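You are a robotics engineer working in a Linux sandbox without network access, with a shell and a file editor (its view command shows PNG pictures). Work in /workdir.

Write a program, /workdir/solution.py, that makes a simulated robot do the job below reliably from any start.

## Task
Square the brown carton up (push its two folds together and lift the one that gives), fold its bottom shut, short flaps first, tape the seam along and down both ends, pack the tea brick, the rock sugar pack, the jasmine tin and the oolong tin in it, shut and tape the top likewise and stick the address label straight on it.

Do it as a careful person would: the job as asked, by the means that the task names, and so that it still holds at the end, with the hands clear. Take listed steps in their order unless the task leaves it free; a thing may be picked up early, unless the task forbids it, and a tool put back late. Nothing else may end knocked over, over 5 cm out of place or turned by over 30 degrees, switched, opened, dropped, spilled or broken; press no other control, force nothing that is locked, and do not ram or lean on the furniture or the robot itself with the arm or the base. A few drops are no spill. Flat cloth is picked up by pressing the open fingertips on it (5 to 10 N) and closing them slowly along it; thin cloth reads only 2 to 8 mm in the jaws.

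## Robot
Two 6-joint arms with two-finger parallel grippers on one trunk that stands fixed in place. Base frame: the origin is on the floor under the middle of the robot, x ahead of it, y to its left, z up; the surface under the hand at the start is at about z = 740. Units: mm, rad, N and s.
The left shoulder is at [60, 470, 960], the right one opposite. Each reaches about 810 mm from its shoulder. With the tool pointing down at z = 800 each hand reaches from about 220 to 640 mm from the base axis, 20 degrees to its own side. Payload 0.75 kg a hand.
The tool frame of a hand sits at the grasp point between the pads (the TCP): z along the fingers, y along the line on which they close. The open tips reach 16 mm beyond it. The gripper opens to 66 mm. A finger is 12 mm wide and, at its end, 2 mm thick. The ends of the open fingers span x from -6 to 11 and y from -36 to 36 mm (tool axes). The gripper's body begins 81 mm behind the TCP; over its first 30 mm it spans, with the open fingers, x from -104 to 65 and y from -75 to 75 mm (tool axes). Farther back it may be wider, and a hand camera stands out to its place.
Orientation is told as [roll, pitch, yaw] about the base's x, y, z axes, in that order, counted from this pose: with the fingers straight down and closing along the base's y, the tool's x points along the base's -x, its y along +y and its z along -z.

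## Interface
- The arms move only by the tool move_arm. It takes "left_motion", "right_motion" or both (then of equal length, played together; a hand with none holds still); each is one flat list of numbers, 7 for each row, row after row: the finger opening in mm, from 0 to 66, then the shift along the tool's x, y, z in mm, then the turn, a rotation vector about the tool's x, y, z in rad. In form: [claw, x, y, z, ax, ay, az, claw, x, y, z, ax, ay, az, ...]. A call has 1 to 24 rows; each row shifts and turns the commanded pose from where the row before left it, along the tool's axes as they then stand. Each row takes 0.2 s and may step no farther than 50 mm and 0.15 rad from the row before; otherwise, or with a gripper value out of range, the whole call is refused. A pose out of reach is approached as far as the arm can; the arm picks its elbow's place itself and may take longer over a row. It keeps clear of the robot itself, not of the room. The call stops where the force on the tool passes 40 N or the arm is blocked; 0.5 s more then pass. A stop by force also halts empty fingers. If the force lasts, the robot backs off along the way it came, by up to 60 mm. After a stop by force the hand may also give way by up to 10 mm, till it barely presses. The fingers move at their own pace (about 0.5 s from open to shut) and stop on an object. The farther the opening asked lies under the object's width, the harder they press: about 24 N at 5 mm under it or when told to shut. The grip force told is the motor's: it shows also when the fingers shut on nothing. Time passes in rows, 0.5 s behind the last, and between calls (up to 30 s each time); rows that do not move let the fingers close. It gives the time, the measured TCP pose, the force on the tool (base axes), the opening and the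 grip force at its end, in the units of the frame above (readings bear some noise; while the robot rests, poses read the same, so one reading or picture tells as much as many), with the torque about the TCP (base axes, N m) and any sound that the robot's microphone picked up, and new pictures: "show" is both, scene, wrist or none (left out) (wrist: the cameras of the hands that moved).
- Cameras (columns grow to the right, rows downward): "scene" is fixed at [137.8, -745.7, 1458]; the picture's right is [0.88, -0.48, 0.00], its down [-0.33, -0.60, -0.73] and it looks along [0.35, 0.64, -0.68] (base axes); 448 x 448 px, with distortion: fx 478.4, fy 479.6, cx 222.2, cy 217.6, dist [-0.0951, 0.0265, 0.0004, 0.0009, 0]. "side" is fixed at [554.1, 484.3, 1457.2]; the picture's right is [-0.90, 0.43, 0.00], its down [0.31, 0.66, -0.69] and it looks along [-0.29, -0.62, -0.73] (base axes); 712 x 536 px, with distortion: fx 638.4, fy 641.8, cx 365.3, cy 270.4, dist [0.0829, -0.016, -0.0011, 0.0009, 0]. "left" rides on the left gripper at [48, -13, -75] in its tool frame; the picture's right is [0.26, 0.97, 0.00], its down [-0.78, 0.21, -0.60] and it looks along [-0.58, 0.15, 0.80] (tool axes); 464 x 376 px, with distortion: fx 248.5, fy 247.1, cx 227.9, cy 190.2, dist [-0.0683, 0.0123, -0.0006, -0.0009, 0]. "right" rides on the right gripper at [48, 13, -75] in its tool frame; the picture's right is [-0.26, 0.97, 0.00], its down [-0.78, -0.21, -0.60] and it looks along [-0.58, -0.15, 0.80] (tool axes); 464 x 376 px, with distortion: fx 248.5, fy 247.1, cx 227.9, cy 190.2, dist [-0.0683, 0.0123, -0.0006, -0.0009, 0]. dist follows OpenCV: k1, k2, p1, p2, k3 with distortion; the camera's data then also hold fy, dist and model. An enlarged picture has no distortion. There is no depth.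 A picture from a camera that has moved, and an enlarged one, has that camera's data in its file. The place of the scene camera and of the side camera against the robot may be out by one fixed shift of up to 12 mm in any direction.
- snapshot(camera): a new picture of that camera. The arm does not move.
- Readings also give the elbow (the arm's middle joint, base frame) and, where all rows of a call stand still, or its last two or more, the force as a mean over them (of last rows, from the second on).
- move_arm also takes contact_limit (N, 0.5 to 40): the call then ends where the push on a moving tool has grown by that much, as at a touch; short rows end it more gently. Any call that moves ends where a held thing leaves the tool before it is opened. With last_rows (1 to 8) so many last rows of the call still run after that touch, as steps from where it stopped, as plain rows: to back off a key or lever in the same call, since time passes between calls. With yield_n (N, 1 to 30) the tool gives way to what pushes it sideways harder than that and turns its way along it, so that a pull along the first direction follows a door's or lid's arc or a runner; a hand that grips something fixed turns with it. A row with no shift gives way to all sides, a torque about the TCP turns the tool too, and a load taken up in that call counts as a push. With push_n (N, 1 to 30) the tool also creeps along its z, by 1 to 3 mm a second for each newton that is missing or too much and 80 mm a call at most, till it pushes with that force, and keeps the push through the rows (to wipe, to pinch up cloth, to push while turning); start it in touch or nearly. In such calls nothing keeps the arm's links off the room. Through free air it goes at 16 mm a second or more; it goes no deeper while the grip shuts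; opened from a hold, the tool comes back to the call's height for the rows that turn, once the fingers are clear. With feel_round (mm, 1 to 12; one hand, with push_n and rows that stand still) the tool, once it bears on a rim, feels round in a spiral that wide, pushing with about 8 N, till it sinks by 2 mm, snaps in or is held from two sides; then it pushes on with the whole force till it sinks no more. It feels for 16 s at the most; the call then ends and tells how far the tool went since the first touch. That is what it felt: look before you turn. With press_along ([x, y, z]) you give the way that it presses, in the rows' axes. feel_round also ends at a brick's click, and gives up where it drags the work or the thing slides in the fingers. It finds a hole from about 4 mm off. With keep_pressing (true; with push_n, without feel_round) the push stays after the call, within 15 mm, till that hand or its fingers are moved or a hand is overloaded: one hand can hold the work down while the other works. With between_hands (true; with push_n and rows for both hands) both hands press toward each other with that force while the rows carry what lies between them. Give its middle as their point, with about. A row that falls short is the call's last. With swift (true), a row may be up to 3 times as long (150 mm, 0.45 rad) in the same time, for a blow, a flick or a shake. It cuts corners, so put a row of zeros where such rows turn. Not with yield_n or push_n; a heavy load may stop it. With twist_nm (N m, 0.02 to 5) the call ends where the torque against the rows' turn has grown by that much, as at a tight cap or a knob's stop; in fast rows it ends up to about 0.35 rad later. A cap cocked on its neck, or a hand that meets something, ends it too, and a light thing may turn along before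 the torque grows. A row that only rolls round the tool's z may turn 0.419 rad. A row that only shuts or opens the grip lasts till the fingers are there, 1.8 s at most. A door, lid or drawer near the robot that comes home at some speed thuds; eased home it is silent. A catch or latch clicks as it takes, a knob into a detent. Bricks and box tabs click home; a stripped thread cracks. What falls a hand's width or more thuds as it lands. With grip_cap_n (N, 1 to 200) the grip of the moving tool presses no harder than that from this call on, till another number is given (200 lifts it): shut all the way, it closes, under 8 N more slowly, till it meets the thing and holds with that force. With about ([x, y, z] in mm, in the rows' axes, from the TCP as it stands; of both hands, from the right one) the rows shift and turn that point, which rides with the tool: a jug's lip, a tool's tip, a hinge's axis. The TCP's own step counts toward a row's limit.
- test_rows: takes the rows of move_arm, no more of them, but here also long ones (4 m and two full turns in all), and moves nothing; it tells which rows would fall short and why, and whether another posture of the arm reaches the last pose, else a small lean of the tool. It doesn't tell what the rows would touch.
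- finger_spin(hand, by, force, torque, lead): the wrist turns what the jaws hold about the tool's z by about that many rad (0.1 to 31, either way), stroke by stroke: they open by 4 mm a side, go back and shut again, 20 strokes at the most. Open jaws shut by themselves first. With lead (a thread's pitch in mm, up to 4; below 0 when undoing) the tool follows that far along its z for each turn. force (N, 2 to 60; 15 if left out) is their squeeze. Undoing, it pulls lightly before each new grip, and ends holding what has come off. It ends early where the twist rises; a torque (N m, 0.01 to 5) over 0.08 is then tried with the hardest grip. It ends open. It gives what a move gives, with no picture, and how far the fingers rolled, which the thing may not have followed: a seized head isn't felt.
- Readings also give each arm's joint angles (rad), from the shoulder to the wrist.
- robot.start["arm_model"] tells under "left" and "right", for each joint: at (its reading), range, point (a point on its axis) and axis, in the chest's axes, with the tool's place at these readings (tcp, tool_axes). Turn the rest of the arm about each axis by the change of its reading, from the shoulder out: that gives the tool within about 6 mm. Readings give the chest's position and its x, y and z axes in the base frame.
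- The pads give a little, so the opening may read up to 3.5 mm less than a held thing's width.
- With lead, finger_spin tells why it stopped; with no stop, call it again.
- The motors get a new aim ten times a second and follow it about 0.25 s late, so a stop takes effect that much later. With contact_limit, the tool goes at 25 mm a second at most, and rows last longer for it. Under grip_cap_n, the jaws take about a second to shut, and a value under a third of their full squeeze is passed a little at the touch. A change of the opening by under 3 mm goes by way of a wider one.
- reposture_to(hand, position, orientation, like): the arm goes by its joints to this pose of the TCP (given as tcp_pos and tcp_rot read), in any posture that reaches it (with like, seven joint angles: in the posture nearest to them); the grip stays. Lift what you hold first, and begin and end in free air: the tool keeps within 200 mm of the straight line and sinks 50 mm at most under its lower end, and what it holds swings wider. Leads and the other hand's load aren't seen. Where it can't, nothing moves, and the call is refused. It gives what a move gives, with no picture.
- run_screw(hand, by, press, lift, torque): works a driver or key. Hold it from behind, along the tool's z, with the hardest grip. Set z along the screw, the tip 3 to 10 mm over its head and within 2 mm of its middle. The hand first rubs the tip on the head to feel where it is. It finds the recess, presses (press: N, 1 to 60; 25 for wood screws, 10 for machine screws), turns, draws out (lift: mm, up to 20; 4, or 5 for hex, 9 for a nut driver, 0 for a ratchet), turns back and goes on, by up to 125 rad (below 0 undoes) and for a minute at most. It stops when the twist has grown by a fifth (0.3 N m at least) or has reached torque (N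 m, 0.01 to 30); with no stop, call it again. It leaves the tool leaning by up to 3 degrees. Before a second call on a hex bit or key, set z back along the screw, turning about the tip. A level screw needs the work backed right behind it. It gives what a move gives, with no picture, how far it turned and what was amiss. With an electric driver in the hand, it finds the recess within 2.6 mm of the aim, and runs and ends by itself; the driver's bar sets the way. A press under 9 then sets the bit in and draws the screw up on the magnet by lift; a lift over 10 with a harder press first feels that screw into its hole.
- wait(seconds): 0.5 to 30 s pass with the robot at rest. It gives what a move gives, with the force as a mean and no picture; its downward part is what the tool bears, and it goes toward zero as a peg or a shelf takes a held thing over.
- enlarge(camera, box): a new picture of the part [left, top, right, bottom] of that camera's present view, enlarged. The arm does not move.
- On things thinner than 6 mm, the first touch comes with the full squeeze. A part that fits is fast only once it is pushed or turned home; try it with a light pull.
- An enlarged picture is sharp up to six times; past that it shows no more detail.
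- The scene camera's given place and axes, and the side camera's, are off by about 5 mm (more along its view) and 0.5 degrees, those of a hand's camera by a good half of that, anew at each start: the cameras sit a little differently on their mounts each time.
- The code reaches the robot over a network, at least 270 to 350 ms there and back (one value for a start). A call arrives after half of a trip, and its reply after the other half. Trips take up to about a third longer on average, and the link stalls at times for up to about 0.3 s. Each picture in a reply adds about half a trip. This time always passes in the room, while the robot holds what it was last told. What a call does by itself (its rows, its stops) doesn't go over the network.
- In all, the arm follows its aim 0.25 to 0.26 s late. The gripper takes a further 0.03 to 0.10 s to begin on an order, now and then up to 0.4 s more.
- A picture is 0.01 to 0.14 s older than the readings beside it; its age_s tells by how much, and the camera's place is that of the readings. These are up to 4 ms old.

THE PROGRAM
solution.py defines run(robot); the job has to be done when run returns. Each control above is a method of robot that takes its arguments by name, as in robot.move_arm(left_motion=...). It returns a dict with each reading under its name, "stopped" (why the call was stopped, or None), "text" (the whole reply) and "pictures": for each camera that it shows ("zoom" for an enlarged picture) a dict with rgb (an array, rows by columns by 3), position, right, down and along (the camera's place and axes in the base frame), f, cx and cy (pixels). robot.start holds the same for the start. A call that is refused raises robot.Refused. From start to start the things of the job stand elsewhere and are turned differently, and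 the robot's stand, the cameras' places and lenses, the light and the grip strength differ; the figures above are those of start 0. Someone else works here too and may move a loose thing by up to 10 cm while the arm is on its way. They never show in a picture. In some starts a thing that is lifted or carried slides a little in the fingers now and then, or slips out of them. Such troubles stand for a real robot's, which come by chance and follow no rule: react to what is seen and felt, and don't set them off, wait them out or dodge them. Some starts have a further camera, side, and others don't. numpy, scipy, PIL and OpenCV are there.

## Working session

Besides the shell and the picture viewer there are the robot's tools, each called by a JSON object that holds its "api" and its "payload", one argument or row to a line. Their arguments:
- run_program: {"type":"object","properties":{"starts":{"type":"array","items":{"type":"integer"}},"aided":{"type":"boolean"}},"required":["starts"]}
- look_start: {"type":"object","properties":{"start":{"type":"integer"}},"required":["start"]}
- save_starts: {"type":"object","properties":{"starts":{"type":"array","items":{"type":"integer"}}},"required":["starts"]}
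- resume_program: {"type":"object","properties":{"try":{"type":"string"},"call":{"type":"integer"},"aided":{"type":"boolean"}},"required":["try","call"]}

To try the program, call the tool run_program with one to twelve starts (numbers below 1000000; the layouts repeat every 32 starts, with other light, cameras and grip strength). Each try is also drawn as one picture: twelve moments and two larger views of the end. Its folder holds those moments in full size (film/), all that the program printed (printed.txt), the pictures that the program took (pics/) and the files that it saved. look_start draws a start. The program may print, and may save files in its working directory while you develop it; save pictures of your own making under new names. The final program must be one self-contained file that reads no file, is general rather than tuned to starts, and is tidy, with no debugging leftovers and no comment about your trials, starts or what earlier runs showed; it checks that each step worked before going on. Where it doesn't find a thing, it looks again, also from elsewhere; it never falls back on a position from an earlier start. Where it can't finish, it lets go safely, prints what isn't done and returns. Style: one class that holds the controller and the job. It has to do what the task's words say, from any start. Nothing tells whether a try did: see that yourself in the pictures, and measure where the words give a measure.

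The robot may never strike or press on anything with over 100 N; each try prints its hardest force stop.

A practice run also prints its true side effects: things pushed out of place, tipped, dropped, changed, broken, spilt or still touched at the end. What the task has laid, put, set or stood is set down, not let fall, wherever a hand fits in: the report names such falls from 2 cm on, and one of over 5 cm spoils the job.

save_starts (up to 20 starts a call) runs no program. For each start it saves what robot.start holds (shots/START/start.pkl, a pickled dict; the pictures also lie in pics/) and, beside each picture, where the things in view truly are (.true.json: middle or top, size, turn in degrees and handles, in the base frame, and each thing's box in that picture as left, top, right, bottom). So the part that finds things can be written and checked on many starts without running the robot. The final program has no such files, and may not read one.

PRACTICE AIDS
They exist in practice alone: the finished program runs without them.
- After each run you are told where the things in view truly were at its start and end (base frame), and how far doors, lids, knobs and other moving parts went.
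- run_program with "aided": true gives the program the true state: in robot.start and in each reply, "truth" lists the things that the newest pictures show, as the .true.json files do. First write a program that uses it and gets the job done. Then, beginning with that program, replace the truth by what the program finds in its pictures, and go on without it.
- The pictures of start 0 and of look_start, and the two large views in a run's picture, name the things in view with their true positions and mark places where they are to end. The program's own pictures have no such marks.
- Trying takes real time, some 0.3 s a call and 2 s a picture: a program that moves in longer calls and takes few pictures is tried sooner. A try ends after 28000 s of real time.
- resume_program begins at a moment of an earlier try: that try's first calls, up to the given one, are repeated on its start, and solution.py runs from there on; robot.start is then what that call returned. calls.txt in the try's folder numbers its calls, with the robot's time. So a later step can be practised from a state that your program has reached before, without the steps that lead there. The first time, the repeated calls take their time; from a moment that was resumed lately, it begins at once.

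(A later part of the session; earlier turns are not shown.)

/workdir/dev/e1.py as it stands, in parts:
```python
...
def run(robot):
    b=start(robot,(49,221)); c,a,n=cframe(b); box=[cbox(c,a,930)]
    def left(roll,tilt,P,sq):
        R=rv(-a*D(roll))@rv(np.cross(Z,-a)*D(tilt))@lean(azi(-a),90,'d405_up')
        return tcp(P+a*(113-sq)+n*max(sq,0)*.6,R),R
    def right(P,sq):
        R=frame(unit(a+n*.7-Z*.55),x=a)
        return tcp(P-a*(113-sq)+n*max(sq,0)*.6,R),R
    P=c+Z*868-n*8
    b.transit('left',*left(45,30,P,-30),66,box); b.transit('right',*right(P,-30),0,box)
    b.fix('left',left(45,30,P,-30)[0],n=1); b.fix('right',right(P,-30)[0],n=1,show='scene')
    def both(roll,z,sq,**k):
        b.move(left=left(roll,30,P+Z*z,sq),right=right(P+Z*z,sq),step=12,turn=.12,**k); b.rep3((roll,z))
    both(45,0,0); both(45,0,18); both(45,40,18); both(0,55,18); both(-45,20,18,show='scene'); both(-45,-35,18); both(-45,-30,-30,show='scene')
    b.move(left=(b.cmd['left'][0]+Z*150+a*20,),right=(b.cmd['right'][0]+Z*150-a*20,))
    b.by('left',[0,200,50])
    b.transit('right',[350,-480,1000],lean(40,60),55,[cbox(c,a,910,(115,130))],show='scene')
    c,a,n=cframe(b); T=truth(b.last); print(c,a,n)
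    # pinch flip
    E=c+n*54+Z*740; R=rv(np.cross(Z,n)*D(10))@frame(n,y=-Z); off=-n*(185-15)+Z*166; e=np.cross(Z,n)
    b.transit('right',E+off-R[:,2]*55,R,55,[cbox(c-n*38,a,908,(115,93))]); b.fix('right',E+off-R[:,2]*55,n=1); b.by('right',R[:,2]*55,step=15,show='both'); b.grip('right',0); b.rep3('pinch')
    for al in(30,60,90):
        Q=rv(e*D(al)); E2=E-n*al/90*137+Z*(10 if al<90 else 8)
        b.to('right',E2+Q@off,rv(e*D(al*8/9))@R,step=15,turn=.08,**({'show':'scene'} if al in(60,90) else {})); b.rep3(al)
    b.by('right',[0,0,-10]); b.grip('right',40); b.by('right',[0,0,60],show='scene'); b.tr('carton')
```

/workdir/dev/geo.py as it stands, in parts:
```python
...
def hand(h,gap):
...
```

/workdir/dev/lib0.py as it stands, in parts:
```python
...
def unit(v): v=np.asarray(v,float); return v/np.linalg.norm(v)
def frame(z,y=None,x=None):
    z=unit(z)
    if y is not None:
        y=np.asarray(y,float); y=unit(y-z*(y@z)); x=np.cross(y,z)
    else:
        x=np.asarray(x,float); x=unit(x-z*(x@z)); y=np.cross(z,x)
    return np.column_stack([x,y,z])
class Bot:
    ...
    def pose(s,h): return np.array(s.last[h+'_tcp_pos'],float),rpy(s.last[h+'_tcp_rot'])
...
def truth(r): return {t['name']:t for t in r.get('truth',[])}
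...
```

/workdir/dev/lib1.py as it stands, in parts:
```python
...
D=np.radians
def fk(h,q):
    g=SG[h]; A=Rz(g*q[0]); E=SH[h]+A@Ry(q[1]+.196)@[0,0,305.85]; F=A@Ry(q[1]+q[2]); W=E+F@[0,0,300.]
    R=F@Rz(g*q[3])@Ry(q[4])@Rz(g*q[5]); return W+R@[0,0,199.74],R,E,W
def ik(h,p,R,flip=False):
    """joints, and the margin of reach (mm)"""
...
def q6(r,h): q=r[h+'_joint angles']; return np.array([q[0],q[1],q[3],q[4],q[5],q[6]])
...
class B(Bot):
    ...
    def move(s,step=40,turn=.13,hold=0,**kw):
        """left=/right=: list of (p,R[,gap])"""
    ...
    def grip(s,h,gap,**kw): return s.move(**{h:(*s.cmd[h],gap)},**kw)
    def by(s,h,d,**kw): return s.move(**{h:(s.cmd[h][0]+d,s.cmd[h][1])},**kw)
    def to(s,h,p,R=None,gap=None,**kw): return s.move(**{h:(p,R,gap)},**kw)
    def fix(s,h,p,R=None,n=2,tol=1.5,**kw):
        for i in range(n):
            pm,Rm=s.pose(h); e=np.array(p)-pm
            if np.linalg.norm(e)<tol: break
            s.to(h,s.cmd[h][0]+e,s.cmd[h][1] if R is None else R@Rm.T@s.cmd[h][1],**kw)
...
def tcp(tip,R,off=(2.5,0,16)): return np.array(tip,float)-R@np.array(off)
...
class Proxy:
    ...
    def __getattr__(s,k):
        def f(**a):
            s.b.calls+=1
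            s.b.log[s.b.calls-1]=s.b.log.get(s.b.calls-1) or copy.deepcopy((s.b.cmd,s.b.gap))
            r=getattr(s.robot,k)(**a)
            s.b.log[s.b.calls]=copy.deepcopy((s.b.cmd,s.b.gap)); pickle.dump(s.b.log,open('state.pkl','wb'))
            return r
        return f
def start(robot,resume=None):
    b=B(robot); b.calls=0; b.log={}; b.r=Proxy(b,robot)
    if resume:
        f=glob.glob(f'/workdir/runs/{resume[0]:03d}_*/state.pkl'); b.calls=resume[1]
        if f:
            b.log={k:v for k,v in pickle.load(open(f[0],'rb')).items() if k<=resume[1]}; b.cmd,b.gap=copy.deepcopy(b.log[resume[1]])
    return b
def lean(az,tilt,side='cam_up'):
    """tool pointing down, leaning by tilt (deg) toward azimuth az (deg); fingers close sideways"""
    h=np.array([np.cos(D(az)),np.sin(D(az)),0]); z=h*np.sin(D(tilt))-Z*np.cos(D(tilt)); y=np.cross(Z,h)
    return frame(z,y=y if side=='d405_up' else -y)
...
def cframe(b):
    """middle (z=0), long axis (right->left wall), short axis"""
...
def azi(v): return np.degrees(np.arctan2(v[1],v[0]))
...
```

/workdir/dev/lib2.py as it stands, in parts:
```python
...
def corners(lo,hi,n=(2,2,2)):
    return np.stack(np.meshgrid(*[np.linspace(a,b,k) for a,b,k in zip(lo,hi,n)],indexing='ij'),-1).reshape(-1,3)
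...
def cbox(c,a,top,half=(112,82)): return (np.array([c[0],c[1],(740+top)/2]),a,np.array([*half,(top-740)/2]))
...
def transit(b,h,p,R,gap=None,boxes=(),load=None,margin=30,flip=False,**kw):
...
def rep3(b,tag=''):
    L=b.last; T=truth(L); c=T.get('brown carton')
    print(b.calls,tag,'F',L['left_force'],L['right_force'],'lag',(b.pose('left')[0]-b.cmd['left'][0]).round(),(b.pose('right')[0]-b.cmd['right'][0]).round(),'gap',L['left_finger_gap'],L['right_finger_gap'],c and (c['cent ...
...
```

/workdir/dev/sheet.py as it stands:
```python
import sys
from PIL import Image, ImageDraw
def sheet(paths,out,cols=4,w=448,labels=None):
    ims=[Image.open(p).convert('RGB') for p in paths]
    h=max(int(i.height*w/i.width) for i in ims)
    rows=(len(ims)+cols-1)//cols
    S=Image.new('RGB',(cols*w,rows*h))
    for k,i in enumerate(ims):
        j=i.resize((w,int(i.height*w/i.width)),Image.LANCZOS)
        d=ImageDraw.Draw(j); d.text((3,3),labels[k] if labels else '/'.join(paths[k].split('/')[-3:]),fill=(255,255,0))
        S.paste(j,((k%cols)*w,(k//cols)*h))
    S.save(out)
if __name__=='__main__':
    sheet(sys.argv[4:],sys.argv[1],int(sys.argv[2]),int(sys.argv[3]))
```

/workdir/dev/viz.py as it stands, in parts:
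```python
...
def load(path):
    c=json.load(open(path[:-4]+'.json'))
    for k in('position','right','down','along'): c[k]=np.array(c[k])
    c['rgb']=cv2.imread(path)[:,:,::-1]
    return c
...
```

View /workdir/tmp/s.png

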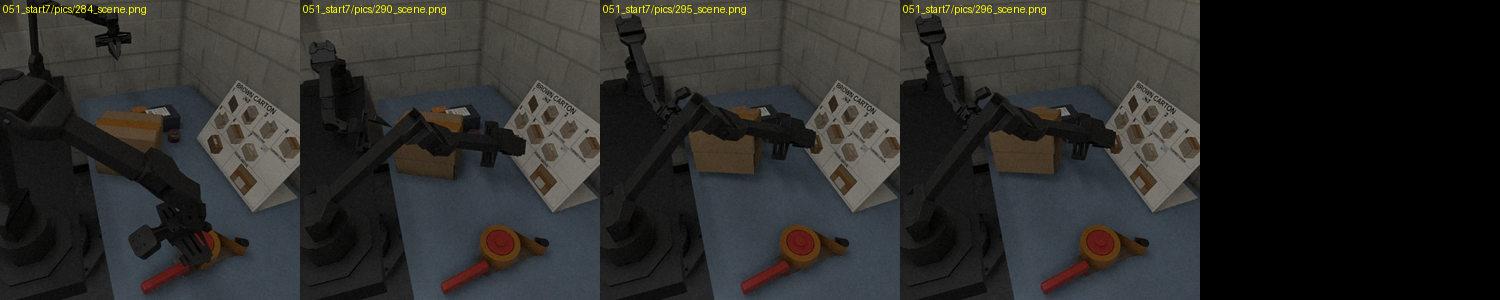

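```bash
cd /workdir
python3 - <<'E'
s=open('dev/e1.py').read()
i=s.index("    def left("); j=s.index("    b.move(left=(b.cmd['left'][0]+Z*150")
s=s[:i]+'''    def left(P,sq):
        R=lean(azi(-a)-10,55,'d405_up')
        return tcp(P+a*(113-sq)+n*max(sq,0)*.6,R),R
    def right(P,sq):
        R=frame(unit(a+n*.7-Z*.55),x=a)
        return tcp(P-a*(113-sq)+n*max(sq,0)*.6,R),R
    P=c+Z*858-n*52
    b.transit('left',*left(P,-30),0,box); b.transit('right',*right(P,-30),0,box)
    b.fix('left',left(P,-30)[0],n=1); b.fix('right',right(P,-30)[0],n=1,show='scene')
    def both(y,z,sq,**k):
        b.move(left=left(P+Z*z+n*y,sq),right=right(P+Z*z+n*y,sq),step=8,**k); b.rep3((y,z))
    both(0,0,0); both(0,0,16); both(10,45,16); both(25,75,16); both(35,100,16,show='scene'); both(35,50,16); both(35,10,16); both(35,15,-30,show='scene')
'''+s[j:]
open('dev/e1.py','w').write(s)
E
cp dev/e1.py solution.py
```

```text
(no output)
```

{"api": "resume_program", "payload": {
  "try": "049_start7",
  "call": 221,
  "aided": true
}}

```text
start 7: the program ran to its end; ended at 515 s after 24 calls; force stops 0; side effects: parcel front top is still touched; picture: runs/052_start7/film.png
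truly, at the start (base frame, mm): brown carton middle [420.0, -190.0, 742.0], turned -90.0 degrees; tea brick middle [449.0, 41.0, 753.0], turned 155.0 degrees; brown carton inside top [375.0, -190.0, 823.0], turned -90.0 degrees; rock sugar pack middle [527.0, 179.0, 758.0], turned -177.0 degrees; jasmine tin middle [410.0, 151.0, 760.0], turned 84.0 degrees; oolong tin middle [618.0, -65.0, 760.0], turned -180.0 degrees; address label middle [583.0, 60.0, 815.0], turned -90.0 degrees; brown carton front bottom flap middle [329.0, -190.0, 742.0], turned to 0.0 degrees (shut 90.0, open 0.0); brown carton left bottom flap middle [333.0, -160.0, 748.0], turned to 0.0 degrees (shut 90.0, open 0.0); brown carton back bottom flap middle [329.0, -350.0, 751.0], turned to 0.0 degrees (shut 90.0, open 0.0); brown carton left wall middle [420.0, -160.0, 748.0], turned to 2.0 degrees (shut 90.0, open 0.0); brown carton back wall middle [420.0, -350.0, 751.0], turned to 178.0 degrees (shut 90.0, open 0.0); brown carton right bottom flap middle [333.0, -380.0, 745.0], turned to -0.0 degrees (shut 90.0, open 0.0); brown carton right wall middle [420.0, -380.0, 745.0], turned to 2.0 degrees (shut 90.0, open 0.0); brown carton left top flap middle [507.0, -160.0, 748.0], turned to 0.0 degrees (shut 90.0, open 0.0); brown carton front top flap middle [511.0, -190.0, 742.0], turned to 0.0 degrees (shut 90.0, open 0.0)
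truly, at the end (base frame, mm): brown carton middle [370.0, -105.0, 899.0], turned -7.0 degrees; brown carton inside top [369.0, -127.0, 809.0], turned -7.0 degrees; rock sugar pack middle [527.0, 179.0, 758.0], turned -177.0 degrees; jasmine tin middle [410.0, 151.0, 760.0], turned 84.0 degrees; oolong tin middle [618.0, -65.0, 760.0], turned -180.0 degrees; address label middle [583.0, 60.0, 815.0], turned -90.0 degrees; brown carton front top flap middle [361.0, -172.0, 961.0], turned to -0.8 degrees (shut 90.0, open 0.0); brown carton left top flap middle [247.0, -211.0, 895.0], turned to 0.8 degrees (shut 90.0, open 0.0); brown carton right top flap middle [469.0, -237.0, 899.0], turned to -0.0 degrees (shut 90.0, open 0.0); brown carton back top flap middle [354.0, -281.0, 840.0], turned to 1.1 degrees (shut 90.0, open 0.0); brown carton front bottom flap middle [372.0, -94.0, 835.0], turned to 88.8 degrees (shut 90.0, open 0.0); brown carton left wall middle [255.0, -147.0, 837.0], turned to 88.6 degrees (shut 90.0, open 0.0); brown carton right wall middle [477.0, -173.0, 841.0], turned to 88.6 degrees (shut 90.0, open 0.0); brown carton left bottom flap middle [300.0, -116.0, 807.0], turned to 89.7 degrees (shut 90.0, open 0.0); brown carton right bottom flap middle [442.0, -134.0, 808.0], turned to 89.7 degrees (shut 90.0, open 0.0); brown carton back wall middle [363.0, -214.0, 778.0], turned to 91.4 degrees (shut 90.0, open 0.0)
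truly, parts that move: brown carton front bottom flap turns from 90 (shut) to 0 (open) degrees: 0 at the start, 0 to 88.9 on the way, 88.8 at the end; brown carton left bottom flap turns from 90 (shut) to 0 (open) degrees: 0 at the start, 0 to 89.8 on the way, 89.7 at the end; brown carton back bottom flap turns from 90 (shut) to 0 (open) degrees: 0 at the start, 0 to 90.1 on the way, 90 at the end; brown carton left wall turns from 90 (shut) to 0 (open) degrees: 2 at the start, 2 to 88.6 on the way, 88.6 at the end; brown carton back wall turns from 90 (shut) to 0 (open) degrees: 178 at the start, 91.4 to 178 on the way, 91.4 at the end; brown carton right bottom flap turns from 90 (shut) to 0 (open) degrees: -0 at the start, -0 to 89.8 on the way, 89.7 at the end; brown carton right wall turns from 90 (shut) to 0 (open) degrees: 2 at the start, 2 to 88.6 on the way, 88.6 at the end; brown carton left top flap turns from 90 (shut) to 0 (open) degrees: 0 at the start, 0 to 0.9 on the way, 0.8 at the end
228 (0, 0) F [-3.3, 7.1, 1.3] [8.2, -1.2, -2.6] lag [-2.  2.  0.] [ 3. -1. -8.] gap 0.0 0.0 ([356.0, -221.0, 871.0], -28.0, 90) 
229 (0, 0) F [-7.1, 8.9, 2.9] [12.0, -3.0, -2.4] lag [-25.  -5.  -0.] [ 12. -14.  -7.] gap 0.0 0.0 ([354.0, -223.0, 872.0], -25.0, 90) 
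230 (10, 45) F [-5.7, -4.6, -3.3] [6.3, -2.8, -3.4] lag [-28.  -9. -18.] [ 11. -14. -11.] gap 0.0 0.0 ([358.0, -212.0, 912.0], -23.0, 103) 
231 (25, 75) F [-4.5, -4.7, -3.3] [5.8, -1.6, -2.9] lag [-28. -11. -15.] [ 11. -14. -11.] gap 0.0 0.0 ([371.0, -190.0, 943.0], -21.0, 125) 
232 (35, 100) F [0.8, -5.7, -1.4] [0.5, 0.1, -2.8] lag [  2.  -2. -11.] [  1.   1. -12.] gap 0.0 0.0 ([358.0, -148.0, 905.0], -6.0, 180) 
233 (35, 50) F [-0.5, -0.7, 2.1] [1.0, 0.2, 1.6] lag [ 2. -1.  6.] [4. 2. 6.] gap 0.0 0.0 ([358.0, -148.0, 905.0], -6.0, 180) 
234 (35, 10) F [-0.9, 1.6, 19.6] [-1.2, -0.2, 1.4] lag [  5. -10.  46.] [3. 2. 5.] gap 0.0 0.0 ([358.0, -148.0, 905.0], -6.0, 180) 
235 (35, 15) F [1.5, -4.5, 20.3] [-6.9, -0.7, 1.0] lag [ 11. -12.  42.] [0. 5. 1.] gap 0.0 0.0 ([358.0, -148.0, 905.0], -6.0, 180) 
[ 359.5 -148.5    0. ] [-0.99  0.1   0.  ] [ 0.1   0.99 -0.  ]
242 pinch F [0.7, -2.6, 0.0] [-3.4, -2.4, 8.6] lag [-1. -1. -5.] [ 2.  2. 10.] gap 0.0 3.8 ([358.0, -148.0, 905.0], -6.0, 180) 
243 30 F [0.6, -1.6, 0.4] [0.5, -0.1, -3.7] lag [-1. -1. -5.] [-0. -0. -5.] gap 0.0 2.6 ([367.0, -113.0, 903.0], -7.0, 144) 
REACH right [ 356.41 -178.46  979.25] [ 0.5  -0.02  2.07  0.91  0.82 -3.1 ] 247
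STOP  ['right hand out of reach, approached as far as the arm can: row 2 (row 2: joint 6 at its end (1 is at the shoulder); short by 10.0 mm and 0.052 rad)']
HALT
```

```bash
cd /workdir; python3 dev/sheet.py tmp/s.png 5 300 $(ls -d runs/*_start7 | tail -1)/pics/*.png
```

```text
(no output)
```

View /workdir/tmp/s.png

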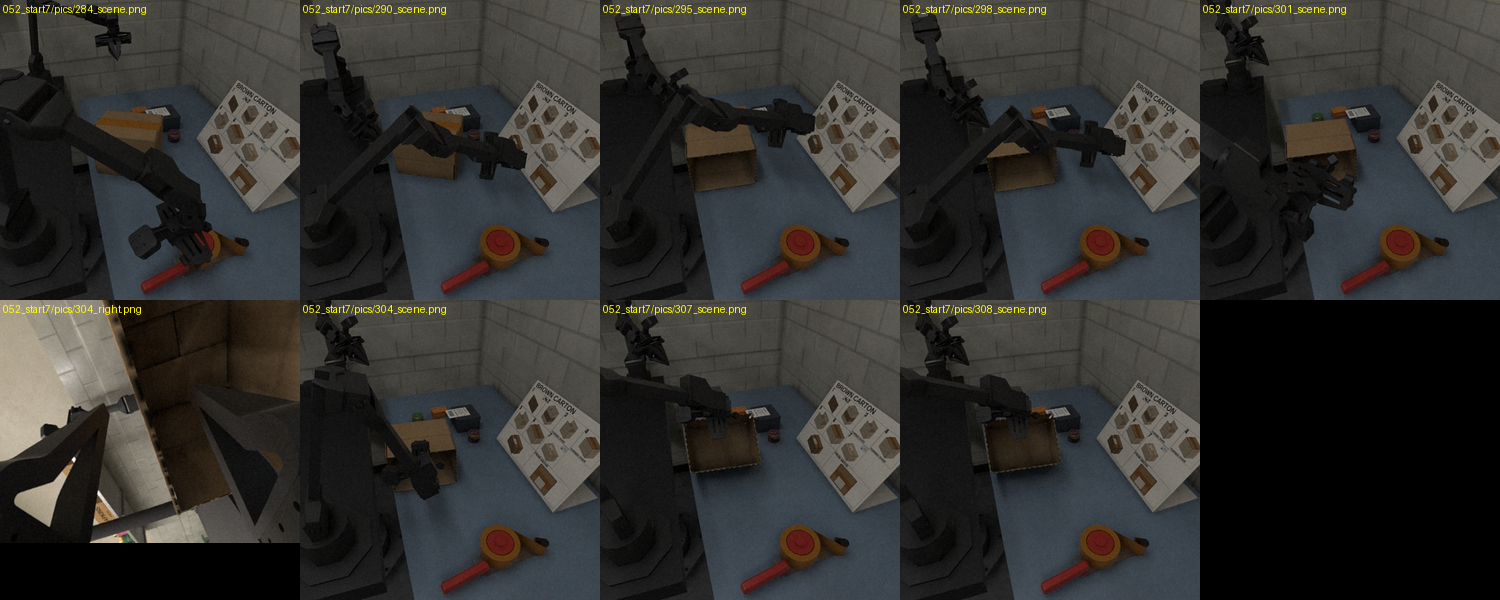

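```bash
cd /workdir; python3 - <<'E'
s=open('dev/lib1.py').read()
s=s.replace("""            r=getattr(s.robot,k)(**a)
""","""            r=getattr(s.robot,k)(**a)
            if 'left_force' in r and not r.get('stopped'): s.b.data=getattr(s.b,'data',[])+[(copy.deepcopy(s.b.cmd),{x:y for x,y in r.items() if x.startswith(('left','right'))})]; pickle.dump(s.b.data,open('data.pkl','wb'))
""")
open('dev/lib1.py','w').write(s)
s=open('dev/e1.py').read()
s=s.replace("a*(113-sq)+n*max(sq,0)*.6,R),R\n    def right","a*(113-sq*1.2)+n*max(sq,0)*1.3,R),R\n    def right").replace("P-a*(113-sq)+n*max(sq,0)*.6","P-a*(113-sq)+n*max(sq,0)*.5").replace("-n*52","-n*45")
i=s.index("    both(0,0,0)"); j=s.index("    b.move(left=(b.cmd['left'][0]+Z*150")
s=s[:i]+'''    both(0,0,0); both(0,0,22); b.r.snapshot(camera='left'); b.r.snapshot(camera='right'); both(10,45,22); both(25,70,22); both(30,80,22); both(35,90,22); both(35,100,22,show='scene');b.r.snapshot(camera='left'); b.r.snapshot(camera='right'); both(35,50,22); both(35,5,22); both(35,10,-30,show='scene')
'''+s[j:]
s=s.replace("frame(n,y=-Z)","frame(n,y=Z)")
open('dev/e1.py','w').write(s)
E
cp dev/e1.py solution.py
```

```text
(no output)
```

{"api": "resume_program", "payload": {
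  "try": "049_start7",
  "call": 221,
  "aided": true
}}

```text
start 7: the program ran to its end; ended at 528 s after 33 calls; force stops 0; side effects: none; picture: runs/053_start7/film.png
truly, at the start (base frame, mm): brown carton middle [420.0, -190.0, 742.0], turned -90.0 degrees; tea brick middle [449.0, 41.0, 753.0], turned 155.0 degrees; brown carton inside top [375.0, -190.0, 823.0], turned -90.0 degrees; rock sugar pack middle [527.0, 179.0, 758.0], turned -177.0 degrees; jasmine tin middle [410.0, 151.0, 760.0], turned 84.0 degrees; oolong tin middle [618.0, -65.0, 760.0], turned -180.0 degrees; address label middle [583.0, 60.0, 815.0], turned -90.0 degrees; brown carton front bottom flap middle [329.0, -190.0, 742.0], turned to 0.0 degrees (shut 90.0, open 0.0); brown carton left bottom flap middle [333.0, -160.0, 748.0], turned to 0.0 degrees (shut 90.0, open 0.0); brown carton back bottom flap middle [329.0, -350.0, 751.0], turned to 0.0 degrees (shut 90.0, open 0.0); brown carton left wall middle [420.0, -160.0, 748.0], turned to 2.0 degrees (shut 90.0, open 0.0); brown carton back wall middle [420.0, -350.0, 751.0], turned to 178.0 degrees (shut 90.0, open 0.0); brown carton right bottom flap middle [333.0, -380.0, 745.0], turned to -0.0 degrees (shut 90.0, open 0.0); brown carton right wall middle [420.0, -380.0, 745.0], turned to 2.0 degrees (shut 90.0, open 0.0); brown carton left top flap middle [507.0, -160.0, 748.0], turned to 0.0 degrees (shut 90.0, open 0.0); brown carton front top flap middle [511.0, -190.0, 742.0], turned to 0.0 degrees (shut 90.0, open 0.0)
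truly, at the end (base frame, mm): brown carton middle [448.0, -70.0, 792.0], turned -28.0 degrees; tea brick middle [449.0, 41.0, 753.0], turned 155.0 degrees; brown carton inside top [410.0, -143.0, 750.0], turned -28.0 degrees; rock sugar pack middle [527.0, 179.0, 758.0], turned -177.0 degrees; jasmine tin middle [410.0, 151.0, 760.0], turned 84.0 degrees; oolong tin middle [618.0, -65.0, 760.0], turned -180.0 degrees; address label middle [583.0, 60.0, 815.0], turned -90.0 degrees; brown carton front top flap middle [449.0, -69.0, 884.0], turned to 1.3 degrees (shut 90.0, open 0.0); brown carton left top flap middle [314.0, -90.0, 882.0], turned to 0.8 degrees (shut 90.0, open 0.0); brown carton right top flap middle [511.0, -194.0, 882.0], turned to -0.0 degrees (shut 90.0, open 0.0); brown carton back top flap middle [376.0, -214.0, 887.0], turned to 0.9 degrees (shut 90.0, open 0.0); brown carton left wall middle [313.0, -91.0, 794.0], turned to 88.6 degrees (shut 90.0, open 0.0); brown carton right wall middle [511.0, -196.0, 794.0], turned to 88.6 degrees (shut 90.0, open 0.0); brown carton front bottom flap middle [429.0, -107.0, 742.0], turned to 88.8 degrees (shut 90.0, open 0.0); brown carton back wall middle [375.0, -216.0, 796.0], turned to 91.4 degrees (shut 90.0, open 0.0); brown carton left bottom flap middle [349.0, -110.0, 747.0], turned to 89.7 degrees (shut 90.0, open 0.0)
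truly, parts that move: brown carton front bottom flap turns from 90 (shut) to 0 (open) degrees: 0 at the start, 0 to 88.9 on the way, 88.8 at the end; brown carton left bottom flap turns from 90 (shut) to 0 (open) degrees: 0 at the start, 0 to 89.8 on the way, 89.7 at the end; brown carton back bottom flap turns from 90 (shut) to 0 (open) degrees: 0 at the start, 0 to 90.1 on the way, 90 at the end; brown carton left wall turns from 90 (shut) to 0 (open) degrees: 2 at the start, 2 to 88.6 on the way, 88.6 at the end; brown carton back wall turns from 90 (shut) to 0 (open) degrees: 178 at the start, 91.4 to 178 on the way, 91.4 at the end; brown carton right bottom flap turns from 90 (shut) to 0 (open) degrees: -0 at the start, -0 to 89.8 on the way, 89.7 at the end; brown carton right wall turns from 90 (shut) to 0 (open) degrees: 2 at the start, 2 to 88.6 on the way, 88.6 at the end; brown carton left top flap turns from 90 (shut) to 0 (open) degrees: 0 at the start, 0 to 0.9 on the way, 0.8 at the end
228 (0, 0) F [-3.0, 6.8, 1.3] [7.8, -0.9, -2.3] lag [-3.  1. -0.] [ 3. -1. -8.] gap 0.0 0.0 ([355.0, -221.0, 871.0], -28.0, 90) 
229 (0, 0) F [-8.8, -1.4, 3.2] [14.0, -4.3, -2.6] lag [-42. -16.  -3.] [ 16. -18.  -7.] gap 0.0 0.0 ([354.0, -222.0, 872.0], -26.0, 90) 
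232 (10, 45) F [-7.6, -2.6, -3.3] [7.8, -4.5, -3.5] lag [-38. -14. -19.] [ 17. -22. -10.] gap 0.0 0.0 ([362.0, -207.0, 916.0], -27.0, 105) 
233 (25, 70) F [-8.2, -2.6, -2.8] [8.5, -4.5, -3.9] lag [-37. -15. -15.] [ 18. -23. -12.] gap 0.0 0.0 ([377.0, -183.0, 950.0], -25.0, 131) 
234 (30, 80) F [-7.6, -2.5, -3.1] [8.6, -4.2, -3.1] lag [-36. -15. -17.] [ 19. -24. -13.] gap 0.0 0.0 ([394.0, -156.0, 945.0], -27.0, 173) 
235 (35, 90) F [-7.6, -2.9, -2.6] [8.4, -4.4, -2.8] lag [-35. -15. -16.] [ 19. -24. -13.] gap 0.0 0.0 ([398.0, -152.0, 956.0], -27.0, 173) 
236 (35, 100) F [-7.0, 1.6, -3.5] [9.5, -3.5, -2.6] lag [-34. -11. -21.] [ 19. -23. -13.] gap 0.0 0.0 ([397.0, -149.0, 964.0], -28.0, 174) 
239 (35, 50) F [-8.6, 3.1, 1.9] [8.3, -5.2, 1.4] lag [-34. -13.  -1.] [ 21. -22.   4.] gap 0.0 0.0 ([399.0, -149.0, 932.0], -27.0, 173) 
240 (35, 5) F [-11.9, 7.2, 8.6] [8.6, -5.0, 1.5] lag [-33. -17.  10.] [ 23. -23.   7.] gap 0.0 0.0 ([398.0, -153.0, 905.0], -26.0, 180) 
241 (35, 10) F [1.1, -5.8, -3.3] [-7.0, 0.1, 1.7] lag [ 4.  1. -9.] [1. 3. 1.] gap 0.0 0.0 ([398.0, -145.0, 905.0], -28.0, 180) 
[ 399.5 -146.     0. ] [-0.89  0.46  0.  ] [ 0.46  0.89 -0.  ]
248 pinch F [-1.0, -1.7, 0.2] [-3.6, -2.3, 9.0] lag [-2.  1. -1.] [ 4.  3. 11.] gap 0.0 3.5 ([399.0, -144.0, 905.0], -27.0, 180) 
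249 30 F [0.3, -1.4, -0.4] [-0.1, -0.7, -1.3] lag [-2.  1. -1.] [ 0. -1. -4.] gap 0.0 2.6 ([425.0, -113.0, 908.0], -29.0, 149) 
250 60 F [-0.5, -1.7, -0.5] [-2.9, -2.8, -2.4] lag [-2.  1. -2.] [ 1. -3. -3.] gap 0.0 2.2 ([442.0, -82.0, 874.0], -28.0, 118) 
251 90 F [0.6, -2.0, -1.2] [-5.0, -5.8, -1.8] lag [-2.  1. -2.] [ 2. -1. -2.] gap 0.0 2.2 ([447.0, -72.0, 798.0], -28.0, 91) 
   carton ([448.0, -70.0, 792.0], -28.0, 89) BT=0.9 BW=91.4 FB=88.8 FT=1.3 LB=89.7 LT=0.8 LW=88.6 RB=89.7 RW=88.6
```

```bash
cd /workdir; R=$(ls -d runs/*_start7 | tail -1); python3 dev/sheet.py tmp/s.png 5 300 $R/pics/*.png; cat > tmp/a.py <<E
import sys; sys.path.insert(0,'/workdir/dev')
from lib2 import *
d=pickle.load(open('$R/data.pkl','rb'))
def jac(h,q):
    p,R,_,_=fk(h,q); J=[]
    for i in range(6):
        e=np.zeros(6); e[i]=1e-5; p2,R2,_,_=fk(h,q+e); J.append(np.r_[(p2-p)/1e-2,lg(R2@R.T)/1e-5])
    return np.array(J).T
for h in('left','right'):
    T=[];E=[]
    for cmd,r in d:
        q=q6(r,h); qc=min([ik(h,*cmd[h],flip=f)[0] for f in(0,1)],key=lambda x:abs(x-q).sum())
        qm=min([ik(h,np.array(r[h+'_tcp_pos']),rpy(r[h+'_tcp_rot']),flip=f)[0] for f in(0,1)],key=lambda x:abs(x-q).sum())
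        T.append(jac(h,q).T@np.r_[r[h+'_force'],r[h+'_moment']]); E.append(qm-qc)
    T=np.array(T);E=np.array(E)
    for j in range(6):
        k=np.polyfit(E[:,j],T[:,j],1); print(h,j,k,'res',np.std(np.polyval(k,E[:,j])-T[:,j]).round(3),'range',E[:,j].min().round(3),E[:,j].max().round(3))
E
python3 tmp/a.py
```

```text
left 0 [81.81 -0.34] res 0.495 range -0.006 0.071
left 1 [68.6  -0.03] res 0.917 range -0.013 0.031
left 2 [6.6  0.15] res 0.813 range -0.006 0.014
left 3 [15.76  0.4 ] res 0.259 range -0.024 0.004
left 4 [205.88  -0.91] res 0.378 range -0.003 0.008
left 5 [0.53 0.01] res 0.031 range -0.009 0.029
right 0 [72.43 -0.02] res 0.801 range -0.057 0.021
right 1 [42.45 -0.43] res 0.768 range -0.018 0.037
right 2 [28.7   0.28] res 1.157 range -0.05 0.012
right 3 [18.14 -0.18] res 0.264 range -0.001 0.02
right 4 [85.24 -0.  ] res 0.945 range -0.016 0.018
right 5 [ 1.42 -0.  ] res 0.051 range -0.013 0.028
```

View /workdir/tmp/s.png

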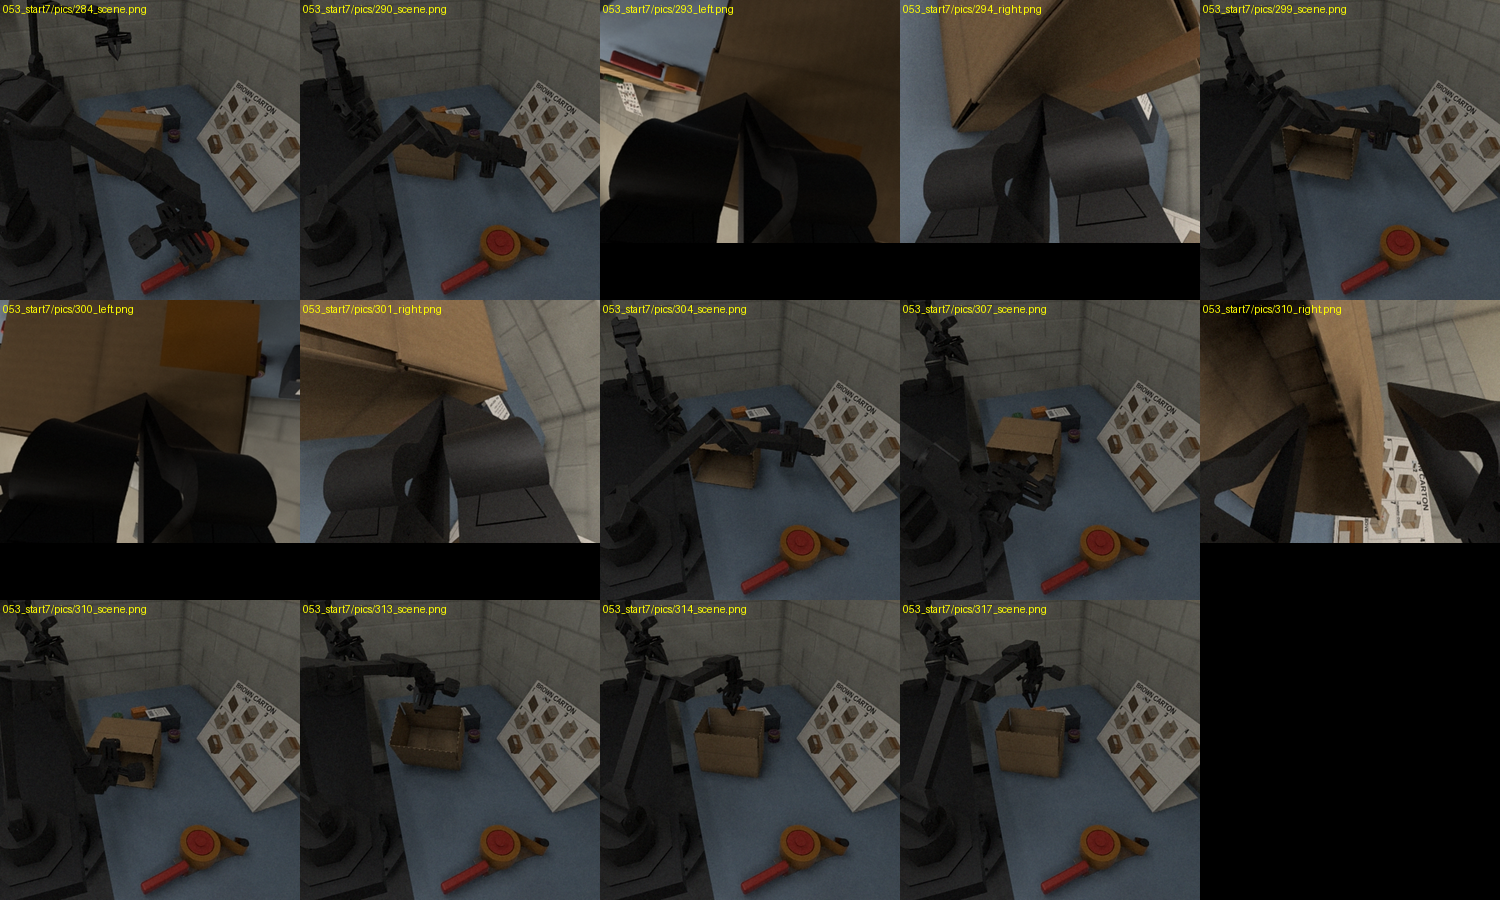

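```bash
cd /workdir
cat > tmp/a.py <<'E'
import sys; sys.path.insert(0,'/workdir/dev')
from geo import *
H=np.vstack([v for k,v in hand('right',62).items()])
H=H[(H[:,2]<-20)]
import scipy.spatial
def clr(P,out=0):
    # carton frame: a=x, n=y ; inner half 107,77 ; flaps lean out by `out` deg
    hz=np.maximum(P[:,2]-843,0)*np.tan(D(out))
    d=np.minimum(107-abs(P[:,0]),77+hz-abs(P[:,1])); up=P[:,2]-925
    return np.where(up>0,np.hypot(np.maximum(d,0),up),d).min()
H=H[::3]
for zt,out in((749+40+5,0),(749+26+8,0),(749+26+8,12)):
  print('TCP z',zt,'out',out)
  for y in(0,15,30,45):
    row=[]
    for x in(0,15,30,45,60,75):
        best=(-99,)
        for az in range(0,360,15):
            for t in(0,10,20,25,30,35,40):
                R=lean(az,t,'d405_up'); c=clr(H@R.T+[x,y,zt],out)
                if c>best[0]: best=(c,az,t)
        row.append('%4.0f(%3d,%2d)'%best)
    print(y,*row)
E
python3 tmp/a.py
```

```text
TCP z 794 out 0
0    2(330, 0)    2(150, 0)    2(150, 0)    2(150, 0)    2(  0,30)    2(  0,35)
15    3( 60,25)    3( 60,25)    3( 60,25)    3( 60,25)   -2( 15,40)   -2( 15,40)
30    7(135,30)    5( 45,30)    5( 45,30)    5( 45,30)    5( 45,30)   -2( 30,40)
45    4(120,35)    3( 60,35)    3( 60,35)    3( 60,35)   -2( 45,40)   -2( 45,40)
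TCP z 783 out 0
0    2(330, 0)    2(150, 0)    2(150, 0)    2(150, 0)    2(  0,35)    2(  0,40)
15    2( 60,25)    2( 60,25)    2( 60,25)    2( 60,25)   -2( 15,40)   -2( 15,40)
30    1( 45,30)    1( 45,30)    1( 45,30)    1( 45,30)    1( 45,30)   -2( 30,40)
45   -2(120,35)   -2( 45,40)   -2( 45,40)   -2( 45,40)   -2( 45,40)   -2( 45,40)
TCP z 783 out 12
0    4(  0,10)    5(150, 0)    5(150, 0)    5(150, 0)    2(  0,35)    2(  0,40)
15    8( 60,20)    8( 60,20)    8( 60,20)    5( 60,25)   -1( 15,40)   -1( 15,40)
30   12( 75,30)   15( 60,30)   15( 60,30)    8( 60,30)    5( 45,35)   -1( 30,40)
45    9( 90,35)    9( 90,35)    7( 60,35)    7( 60,35)   -2( 60,40)   -2( 45,40)
```

```bash
cd /workdir; cat > tmp/a.py <<'E'
import sys; sys.path.insert(0,'/workdir/dev')
from geo import *
from scipy.optimize import differential_evolution
c=np.array([400,-145,0.]); a=np.array([np.cos(D(150)),np.sin(D(150)),0]); n=np.cross(a,Z)
def cn(lo,hi,k=(2,2,2)): return np.stack(np.meshgrid(*[np.linspace(p,q,m) for p,q,m in zip(lo,hi,k)],indexing='ij'),-1).reshape(-1,3)
H=np.vstack([cn([-20,-75,-98],[20,75,-72]),cn([-108,-21,-133],[-65,21,-93],(5,2,2)),cn([42,2,-92],[62,24,-72]),cn([-40,-24,-165],[15,24,-98],(2,2,4))])
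F=lambda g:np.vstack([cn([-3-24*t,-g/2-2-24*t,16-62*t],[8+11*t,g/2+2+24*t,16-62*t],(2,2,1)) for t in(0,.15,.3,.6,1)])
items=[('tea',85,52,26),('sugar',75,50,36),('tin',54,54,40),('tin',54,54,40)]
def outline(it):
    if it[0]=='tin': t=np.arange(16)*np.pi/8; return np.c_[27*np.cos(t),27*np.sin(t)]
    P=cn([-it[1]/2,-it[2]/2,0],[it[1]/2,it[2]/2,0],(5,3,1))[:,:2]; return P
OL=[outline(i) for i in items]
def sd(P,it,p,u):
    d=P[:,:2]-p
    if it[0]=='tin': return np.linalg.norm(d,axis=1)-27
    q=abs(np.c_[d@u,d@[-u[1],u[0]]])-[it[1]/2,it[2]/2]
    return np.linalg.norm(np.maximum(q,0),axis=1)+np.minimum(q.max(1),0)
def ev(v,pr=False):
    out=[]; done=[]
    for k,it in enumerate(items):
        x,y,az,t=v[4*k:4*k+4]; u=np.array([np.cos(D(az)),np.sin(D(az))]); p=np.array([x,y]); R=lean(az,t,'d405_up')
        T=np.array([x,y,749+it[3]+(10 if k else 8)])
        P=H@R.T+T; d=np.minimum(107-abs(P[:,0]),77-abs(P[:,1])); up=P[:,2]-925
        hc=np.where(up>0,np.hypot(np.maximum(d,0),up),d).min()
        O=p+OL[k]@np.array([u,[-u[1],u[0]]]); Fp=F(it[2]+8)@R.T+T
        wc=min((107-abs(O[:,0])).min(),(77-abs(O[:,1])).min(),(107-abs(Fp[:,0])).min(),(77-abs(Fp[:,1])).min())
        ic=99
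        for it2,p2,u2 in done:
            ic=min(ic,sd(O,it2,p2,u2).min(),np.maximum(sd(Fp,it2,p2,u2),Fp[:,2]-749-it2[3]).min())
        done.append((it,p,u))
        M=np.column_stack([-a,n,Z]); q,m=ik('right',c+M@T,M@R)
        out+=[hc+3,wc,ic*.8,m-15]
        if pr: print(it[0],np.round([x,y,az,t]),round(hc),round(wc),round(ic),round(m),q)
    out=np.array(out); return -(-np.log(np.exp(-out/1.5).sum())*1.5)
for seed,sg in((1,[(1,1),(-1,-1),(-1,1),(1,-1)]),(2,[(1,1),(-1,1),(-1,-1),(1,-1)]),(3,[(1,-1),(-1,-1),(-1,1),(1,1)])):
    B=[]
    for sx,sy in sg: B+=[sorted((sx*10,sx*75)),sorted((sy*10,sy*48)),sorted((sy*25,sy*155)),(15,40)]
    r=differential_evolution(ev,B,seed=seed,maxiter=130,popsize=5,polish=True); print(-r.fun); ev(r.x,True)
E
time python3 tmp/a.py
```

```text
3.6298276555401987
tea [54. 21. 54. 28.] 2 6 99 189 [ 0.73  0.58  1.82 -0.5   0.31  0.76]
sugar [ -48.  -24. -122.   30.] 5 8 17 76 [ 0.79  0.86  1.21  0.15  1.58 -2.88]
tin [-13.  42.  90.  36.] 10 8 10 211 [ 0.74  0.52  1.92  1.07  0.2  -1.3 ]
tin [ 10. -43. -69.  35.] 6 7 8 81 [ 0.85  0.85  1.24 -0.31  1.58  2.66]
2.7150255979258007
tea [26. 30. 90. 32.] 5 5 99 199 [ 0.65  0.57  1.86  0.86  0.28 -1.18]
sugar [-57.  25. 130.  29.] 4 7 14 181 [ 0.72  0.57  1.78  0.76  0.66 -1.61]
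tin [ -23.  -42. -107.   36.] 8 8 9 66 [ 0.78  0.91  1.14  0.02  1.72 -3.12]
tin [ 47. -45. -60.  37.] 7 5 6 81 [ 0.82  0.86  1.24 -0.42  1.55  2.52]
3.8996677061100398
tea [ 42. -23. -38.  27.] 3 7 99 112 [ 0.84  0.76  1.43 -0.45  1.2   2.24]
sugar [ -49.  -23. -121.   30.] 4 9 9 73 [ 0.79  0.87  1.19  0.14  1.59 -2.89]
tin [-11.  41.  97.  34.] 8 9 10 202 [ 0.71  0.53  1.88  0.96  0.31 -1.33]
tin [62. 39. 50. 40.] 7 7 9 198 [ 0.77  0.57  1.86 -1.35  0.27  1.67]
real	1m33.810s
user	1m38.966s
sys	0m0.107s
```

```bash
cd /workdir; python3 - <<'E'
s=open('tmp/a.py').read()
s=s.replace("(10 if k else 8)","(15 if k else 13)").replace("out+=[hc+3,wc,ic*.8,m-15]","out+=[hc,wc,ic*.8,m-15,(q[4]-.2)*70,(3.05-abs(q[5]))*50]")
s=s[:s.index("for seed,sg")]+'''
from scipy.optimize import minimize
for v in([54,21,54,28,-48,-24,-122,30,-13,42,100,33,10,-43,-69,35],[-54,21,126,28,48,-24,-58,30,13,42,70,30,-10,-43,-120,35],[54,21,54,28,50,-24,-54,30,-40,42,110,33,-40,-43,-120,35],[-54,21,126,28,-50,-24,-126,30,40,42,60,30,40,-43,-60,35],[-50,-23,-122,30,-55,25,130,29,20,-42,-60,35,55,40,50,33],[42,-23,-38,27,-49,-23,-121,30,-11,41,97,34,62,39,50,36],[-54,21,126,28,54,21,54,28,-30,-42,-120,35,30,-43,-60,35]):
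    r=minimize(ev,np.array(v,float),method='Powell',options=dict(maxfev=2500)); print(-r.fun); ev(r.x,True)
'''
open('tmp/pack.py','w').write(s)
E
time python3 tmp/pack.py
```

```text
1.6160663125294141
tea [54. 21. 53. 28.] 2 6 99 188 [ 0.73  0.57  1.81 -0.48  0.33  0.75]
sugar [ -48.  -24. -122.   30.] 5 8 17 76 [ 0.79  0.85  1.21  0.15  1.59 -2.88]
tin [-10.  41. 100.  35.] 12 9 11 199 [ 0.69  0.53  1.87  0.96  0.35 -1.37]
tin [ 11. -43. -69.  35.] 12 7 8 79 [ 0.85  0.85  1.23 -0.31  1.6   2.66]
1.4703001054552791
tea [-54.  21. 127.  28.] 2 6 99 187 [ 0.72  0.57  1.81  0.75  0.61 -1.56]
sugar [ 50. -25. -56.  30.] 6 7 19 82 [ 0.8   0.83  1.25 -0.38  1.44  2.43]
tin [ 9. 39. 54. 34.] 11 8 8 199 [ 0.86  0.53  1.86 -0.87  0.31  1.22]
tin [ -11.  -42. -124.   35.] 10 7 7 68 [ 0.69  0.89  1.15  0.14  1.7  -2.92]
-13.667460402038229
tea [59. 21. 54. 31.] -1 2 99 196 [ 0.72  0.56  1.85 -0.65  0.26  0.9 ]
sugar [ 50. -24. -54.  28.] 6 8 -17 87 [ 0.8   0.81  1.28 -0.37  1.39  2.4 ]
tin [-23.  38. 110.  33.] 10 12 24 192 [ 0.69  0.54  1.83  0.89  0.47 -1.46]
tin [ -48.  -35. -125.   33.] 11 11 23 79 [ 0.76  0.84  1.23  0.18  1.63 -2.85]
-13.667444472129873
tea [-59.  21. 126.  31.] -1 2 99 195 [ 0.72  0.56  1.85  0.88  0.58 -1.67]
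sugar [ -50.  -24. -126.   28.] 6 8 -17 85 [ 0.78  0.81  1.27  0.17  1.52 -2.83]
tin [10. 36. 55. 32.] 9 9 12 196 [ 0.84  0.52  1.85 -0.7   0.32  1.02]
tin [ 45. -36. -57.  34.] 12 14 26 82 [ 0.82  0.84  1.25 -0.41  1.51  2.47]
-1.7522785547957358
tea [ -21.  -27. -125.   32.] 4 0 99 65 [ 0.72  0.92  1.13  0.15  1.64 -2.89]
sugar [-55.  32. 128.  34.] 7 0 -1 184 [ 0.7   0.57  1.8   0.9   0.64 -1.71]
tin [ 52. -37. -54.  37.] 10 11 14 83 [ 0.83  0.84  1.25 -0.47  1.51  2.43]
tin [50. 33. 52. 31.] 10 10 16 186 [ 0.76  0.54  1.81 -0.62  0.33  0.92]
2.221534502516257
tea [ 44. -24. -38.  27.] 3 7 99 111 [ 0.83  0.75  1.43 -0.45  1.21  2.24]
sugar [ -48.  -23. -121.   30.] 5 9 10 74 [ 0.79  0.86  1.2   0.14  1.6  -2.89]
tin [-8. 41. 99. 34.] 12 9 11 199 [ 0.69  0.53  1.86  0.95  0.35 -1.36]
tin [64. 39. 48. 40.] 8 6 9 196 [ 0.78  0.57  1.85 -1.31  0.3   1.67]
0.3433750909834717
tea [-57.  24. 127.  31.] 2 4 99 188 [ 0.71  0.57  1.82  0.84  0.61 -1.65]
sugar [54. 24. 52. 28.] 5 8 22 185 [ 0.74  0.55  1.8  -0.49  0.37  0.78]
tin [ -26.  -46. -121.   35.] 8 5 4 74 [ 0.73  0.87  1.2   0.13  1.68 -2.95]
tin [ 31. -43. -60.  36.] 11 7 3 87 [ 0.85  0.83  1.28 -0.4   1.53  2.53]
real	0m25.302s
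user	0m25.347s
sys	0m0.072s
```

```bash
cd /workdir; cat > dev/e1.py <<'E'
import sys; sys.path.insert(0,'/workdir/dev')
from lib2 import *
import lib1
@guarded
def run(robot):
    b=start(robot,(53,254)); c,a,n=cframe(b); box=[cbox(c,a,927,(113,83)),cbox([616,60],X,817,(85,60))]
    def item(nm):
        t=truth(b.last)[nm]; return np.array(t['centre'],float),t['yaw'],t['size'][2]
    def pick(h,p,R):
        b.transit(h,p+Z*70,R,66,box); b.to(h,p+Z*30); b.fix(h,p+Z*30,n=1); b.by(h,-Z*30,step=12,show='both'); b.grip(h,0); e=b.cmd[h][0]-p; b.by(h,Z*70); b.rep3('picked')
    def put(h,p,R,up,w):
        b.transit(h,p+Z*up,R,None,box,corners([-45,-28,-10],[45,28,50]),margin=20); b.to(h,p+Z*(up-20)); b.fix(h,p+Z*(up-20),n=1,show='wrist'); b.by(h,-Z*(up-20),step=12,show='both'); b.rep3('down'); print(b.pose(h)[0]-p); b.grip(h,w+9); b.by(h,Z*up,step=20,show='both')
    def park(h): b.transit(h,[300,250,1000] if h=='left' else [330,-400,1020],lean(0,0,'cam_up') if 0 else lean(-30 if h=='left' else 20,15,'d405_up'),None,box,show='scene')
    park('right')
    for nm,slot,w in(('tea brick',(-54,21,127,28),52),('rock sugar pack',(50,-25,-56,30),50),('oolong tin',(9,39,45,34),54),('jasmine tin',(-11,-42,-124,35),54)):
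        p,yaw,hh=item(nm); p[2]=740+hh+2; az=40
        if p[1]>0:
            if 'tin' in nm: yaw=-40
            yaw=(yaw+130)%180-130
            pick('left',p,lean(yaw,10,'d405_up')); p=np.array([300,70,p[2]]); az=100
            put('left',p,lean(az-180,10,'d405_up'),70,w); park('left'); p[:2]=item(nm)[0][:2]
        pick('right',p,lean(az,slot[3],'d405_up'))
        c,a,n=cframe(b)
        put('right',c-a*slot[0]+n*slot[1]+Z*(749+hh+2+8),lean(azi(-a)+slot[2],slot[3],'d405_up'),210,w); park('right')
        b.r.snapshot(camera='side')
        print(nm,truth(b.last).get(nm))
E
cp dev/e1.py solution.py
```

```text
(no output)
```

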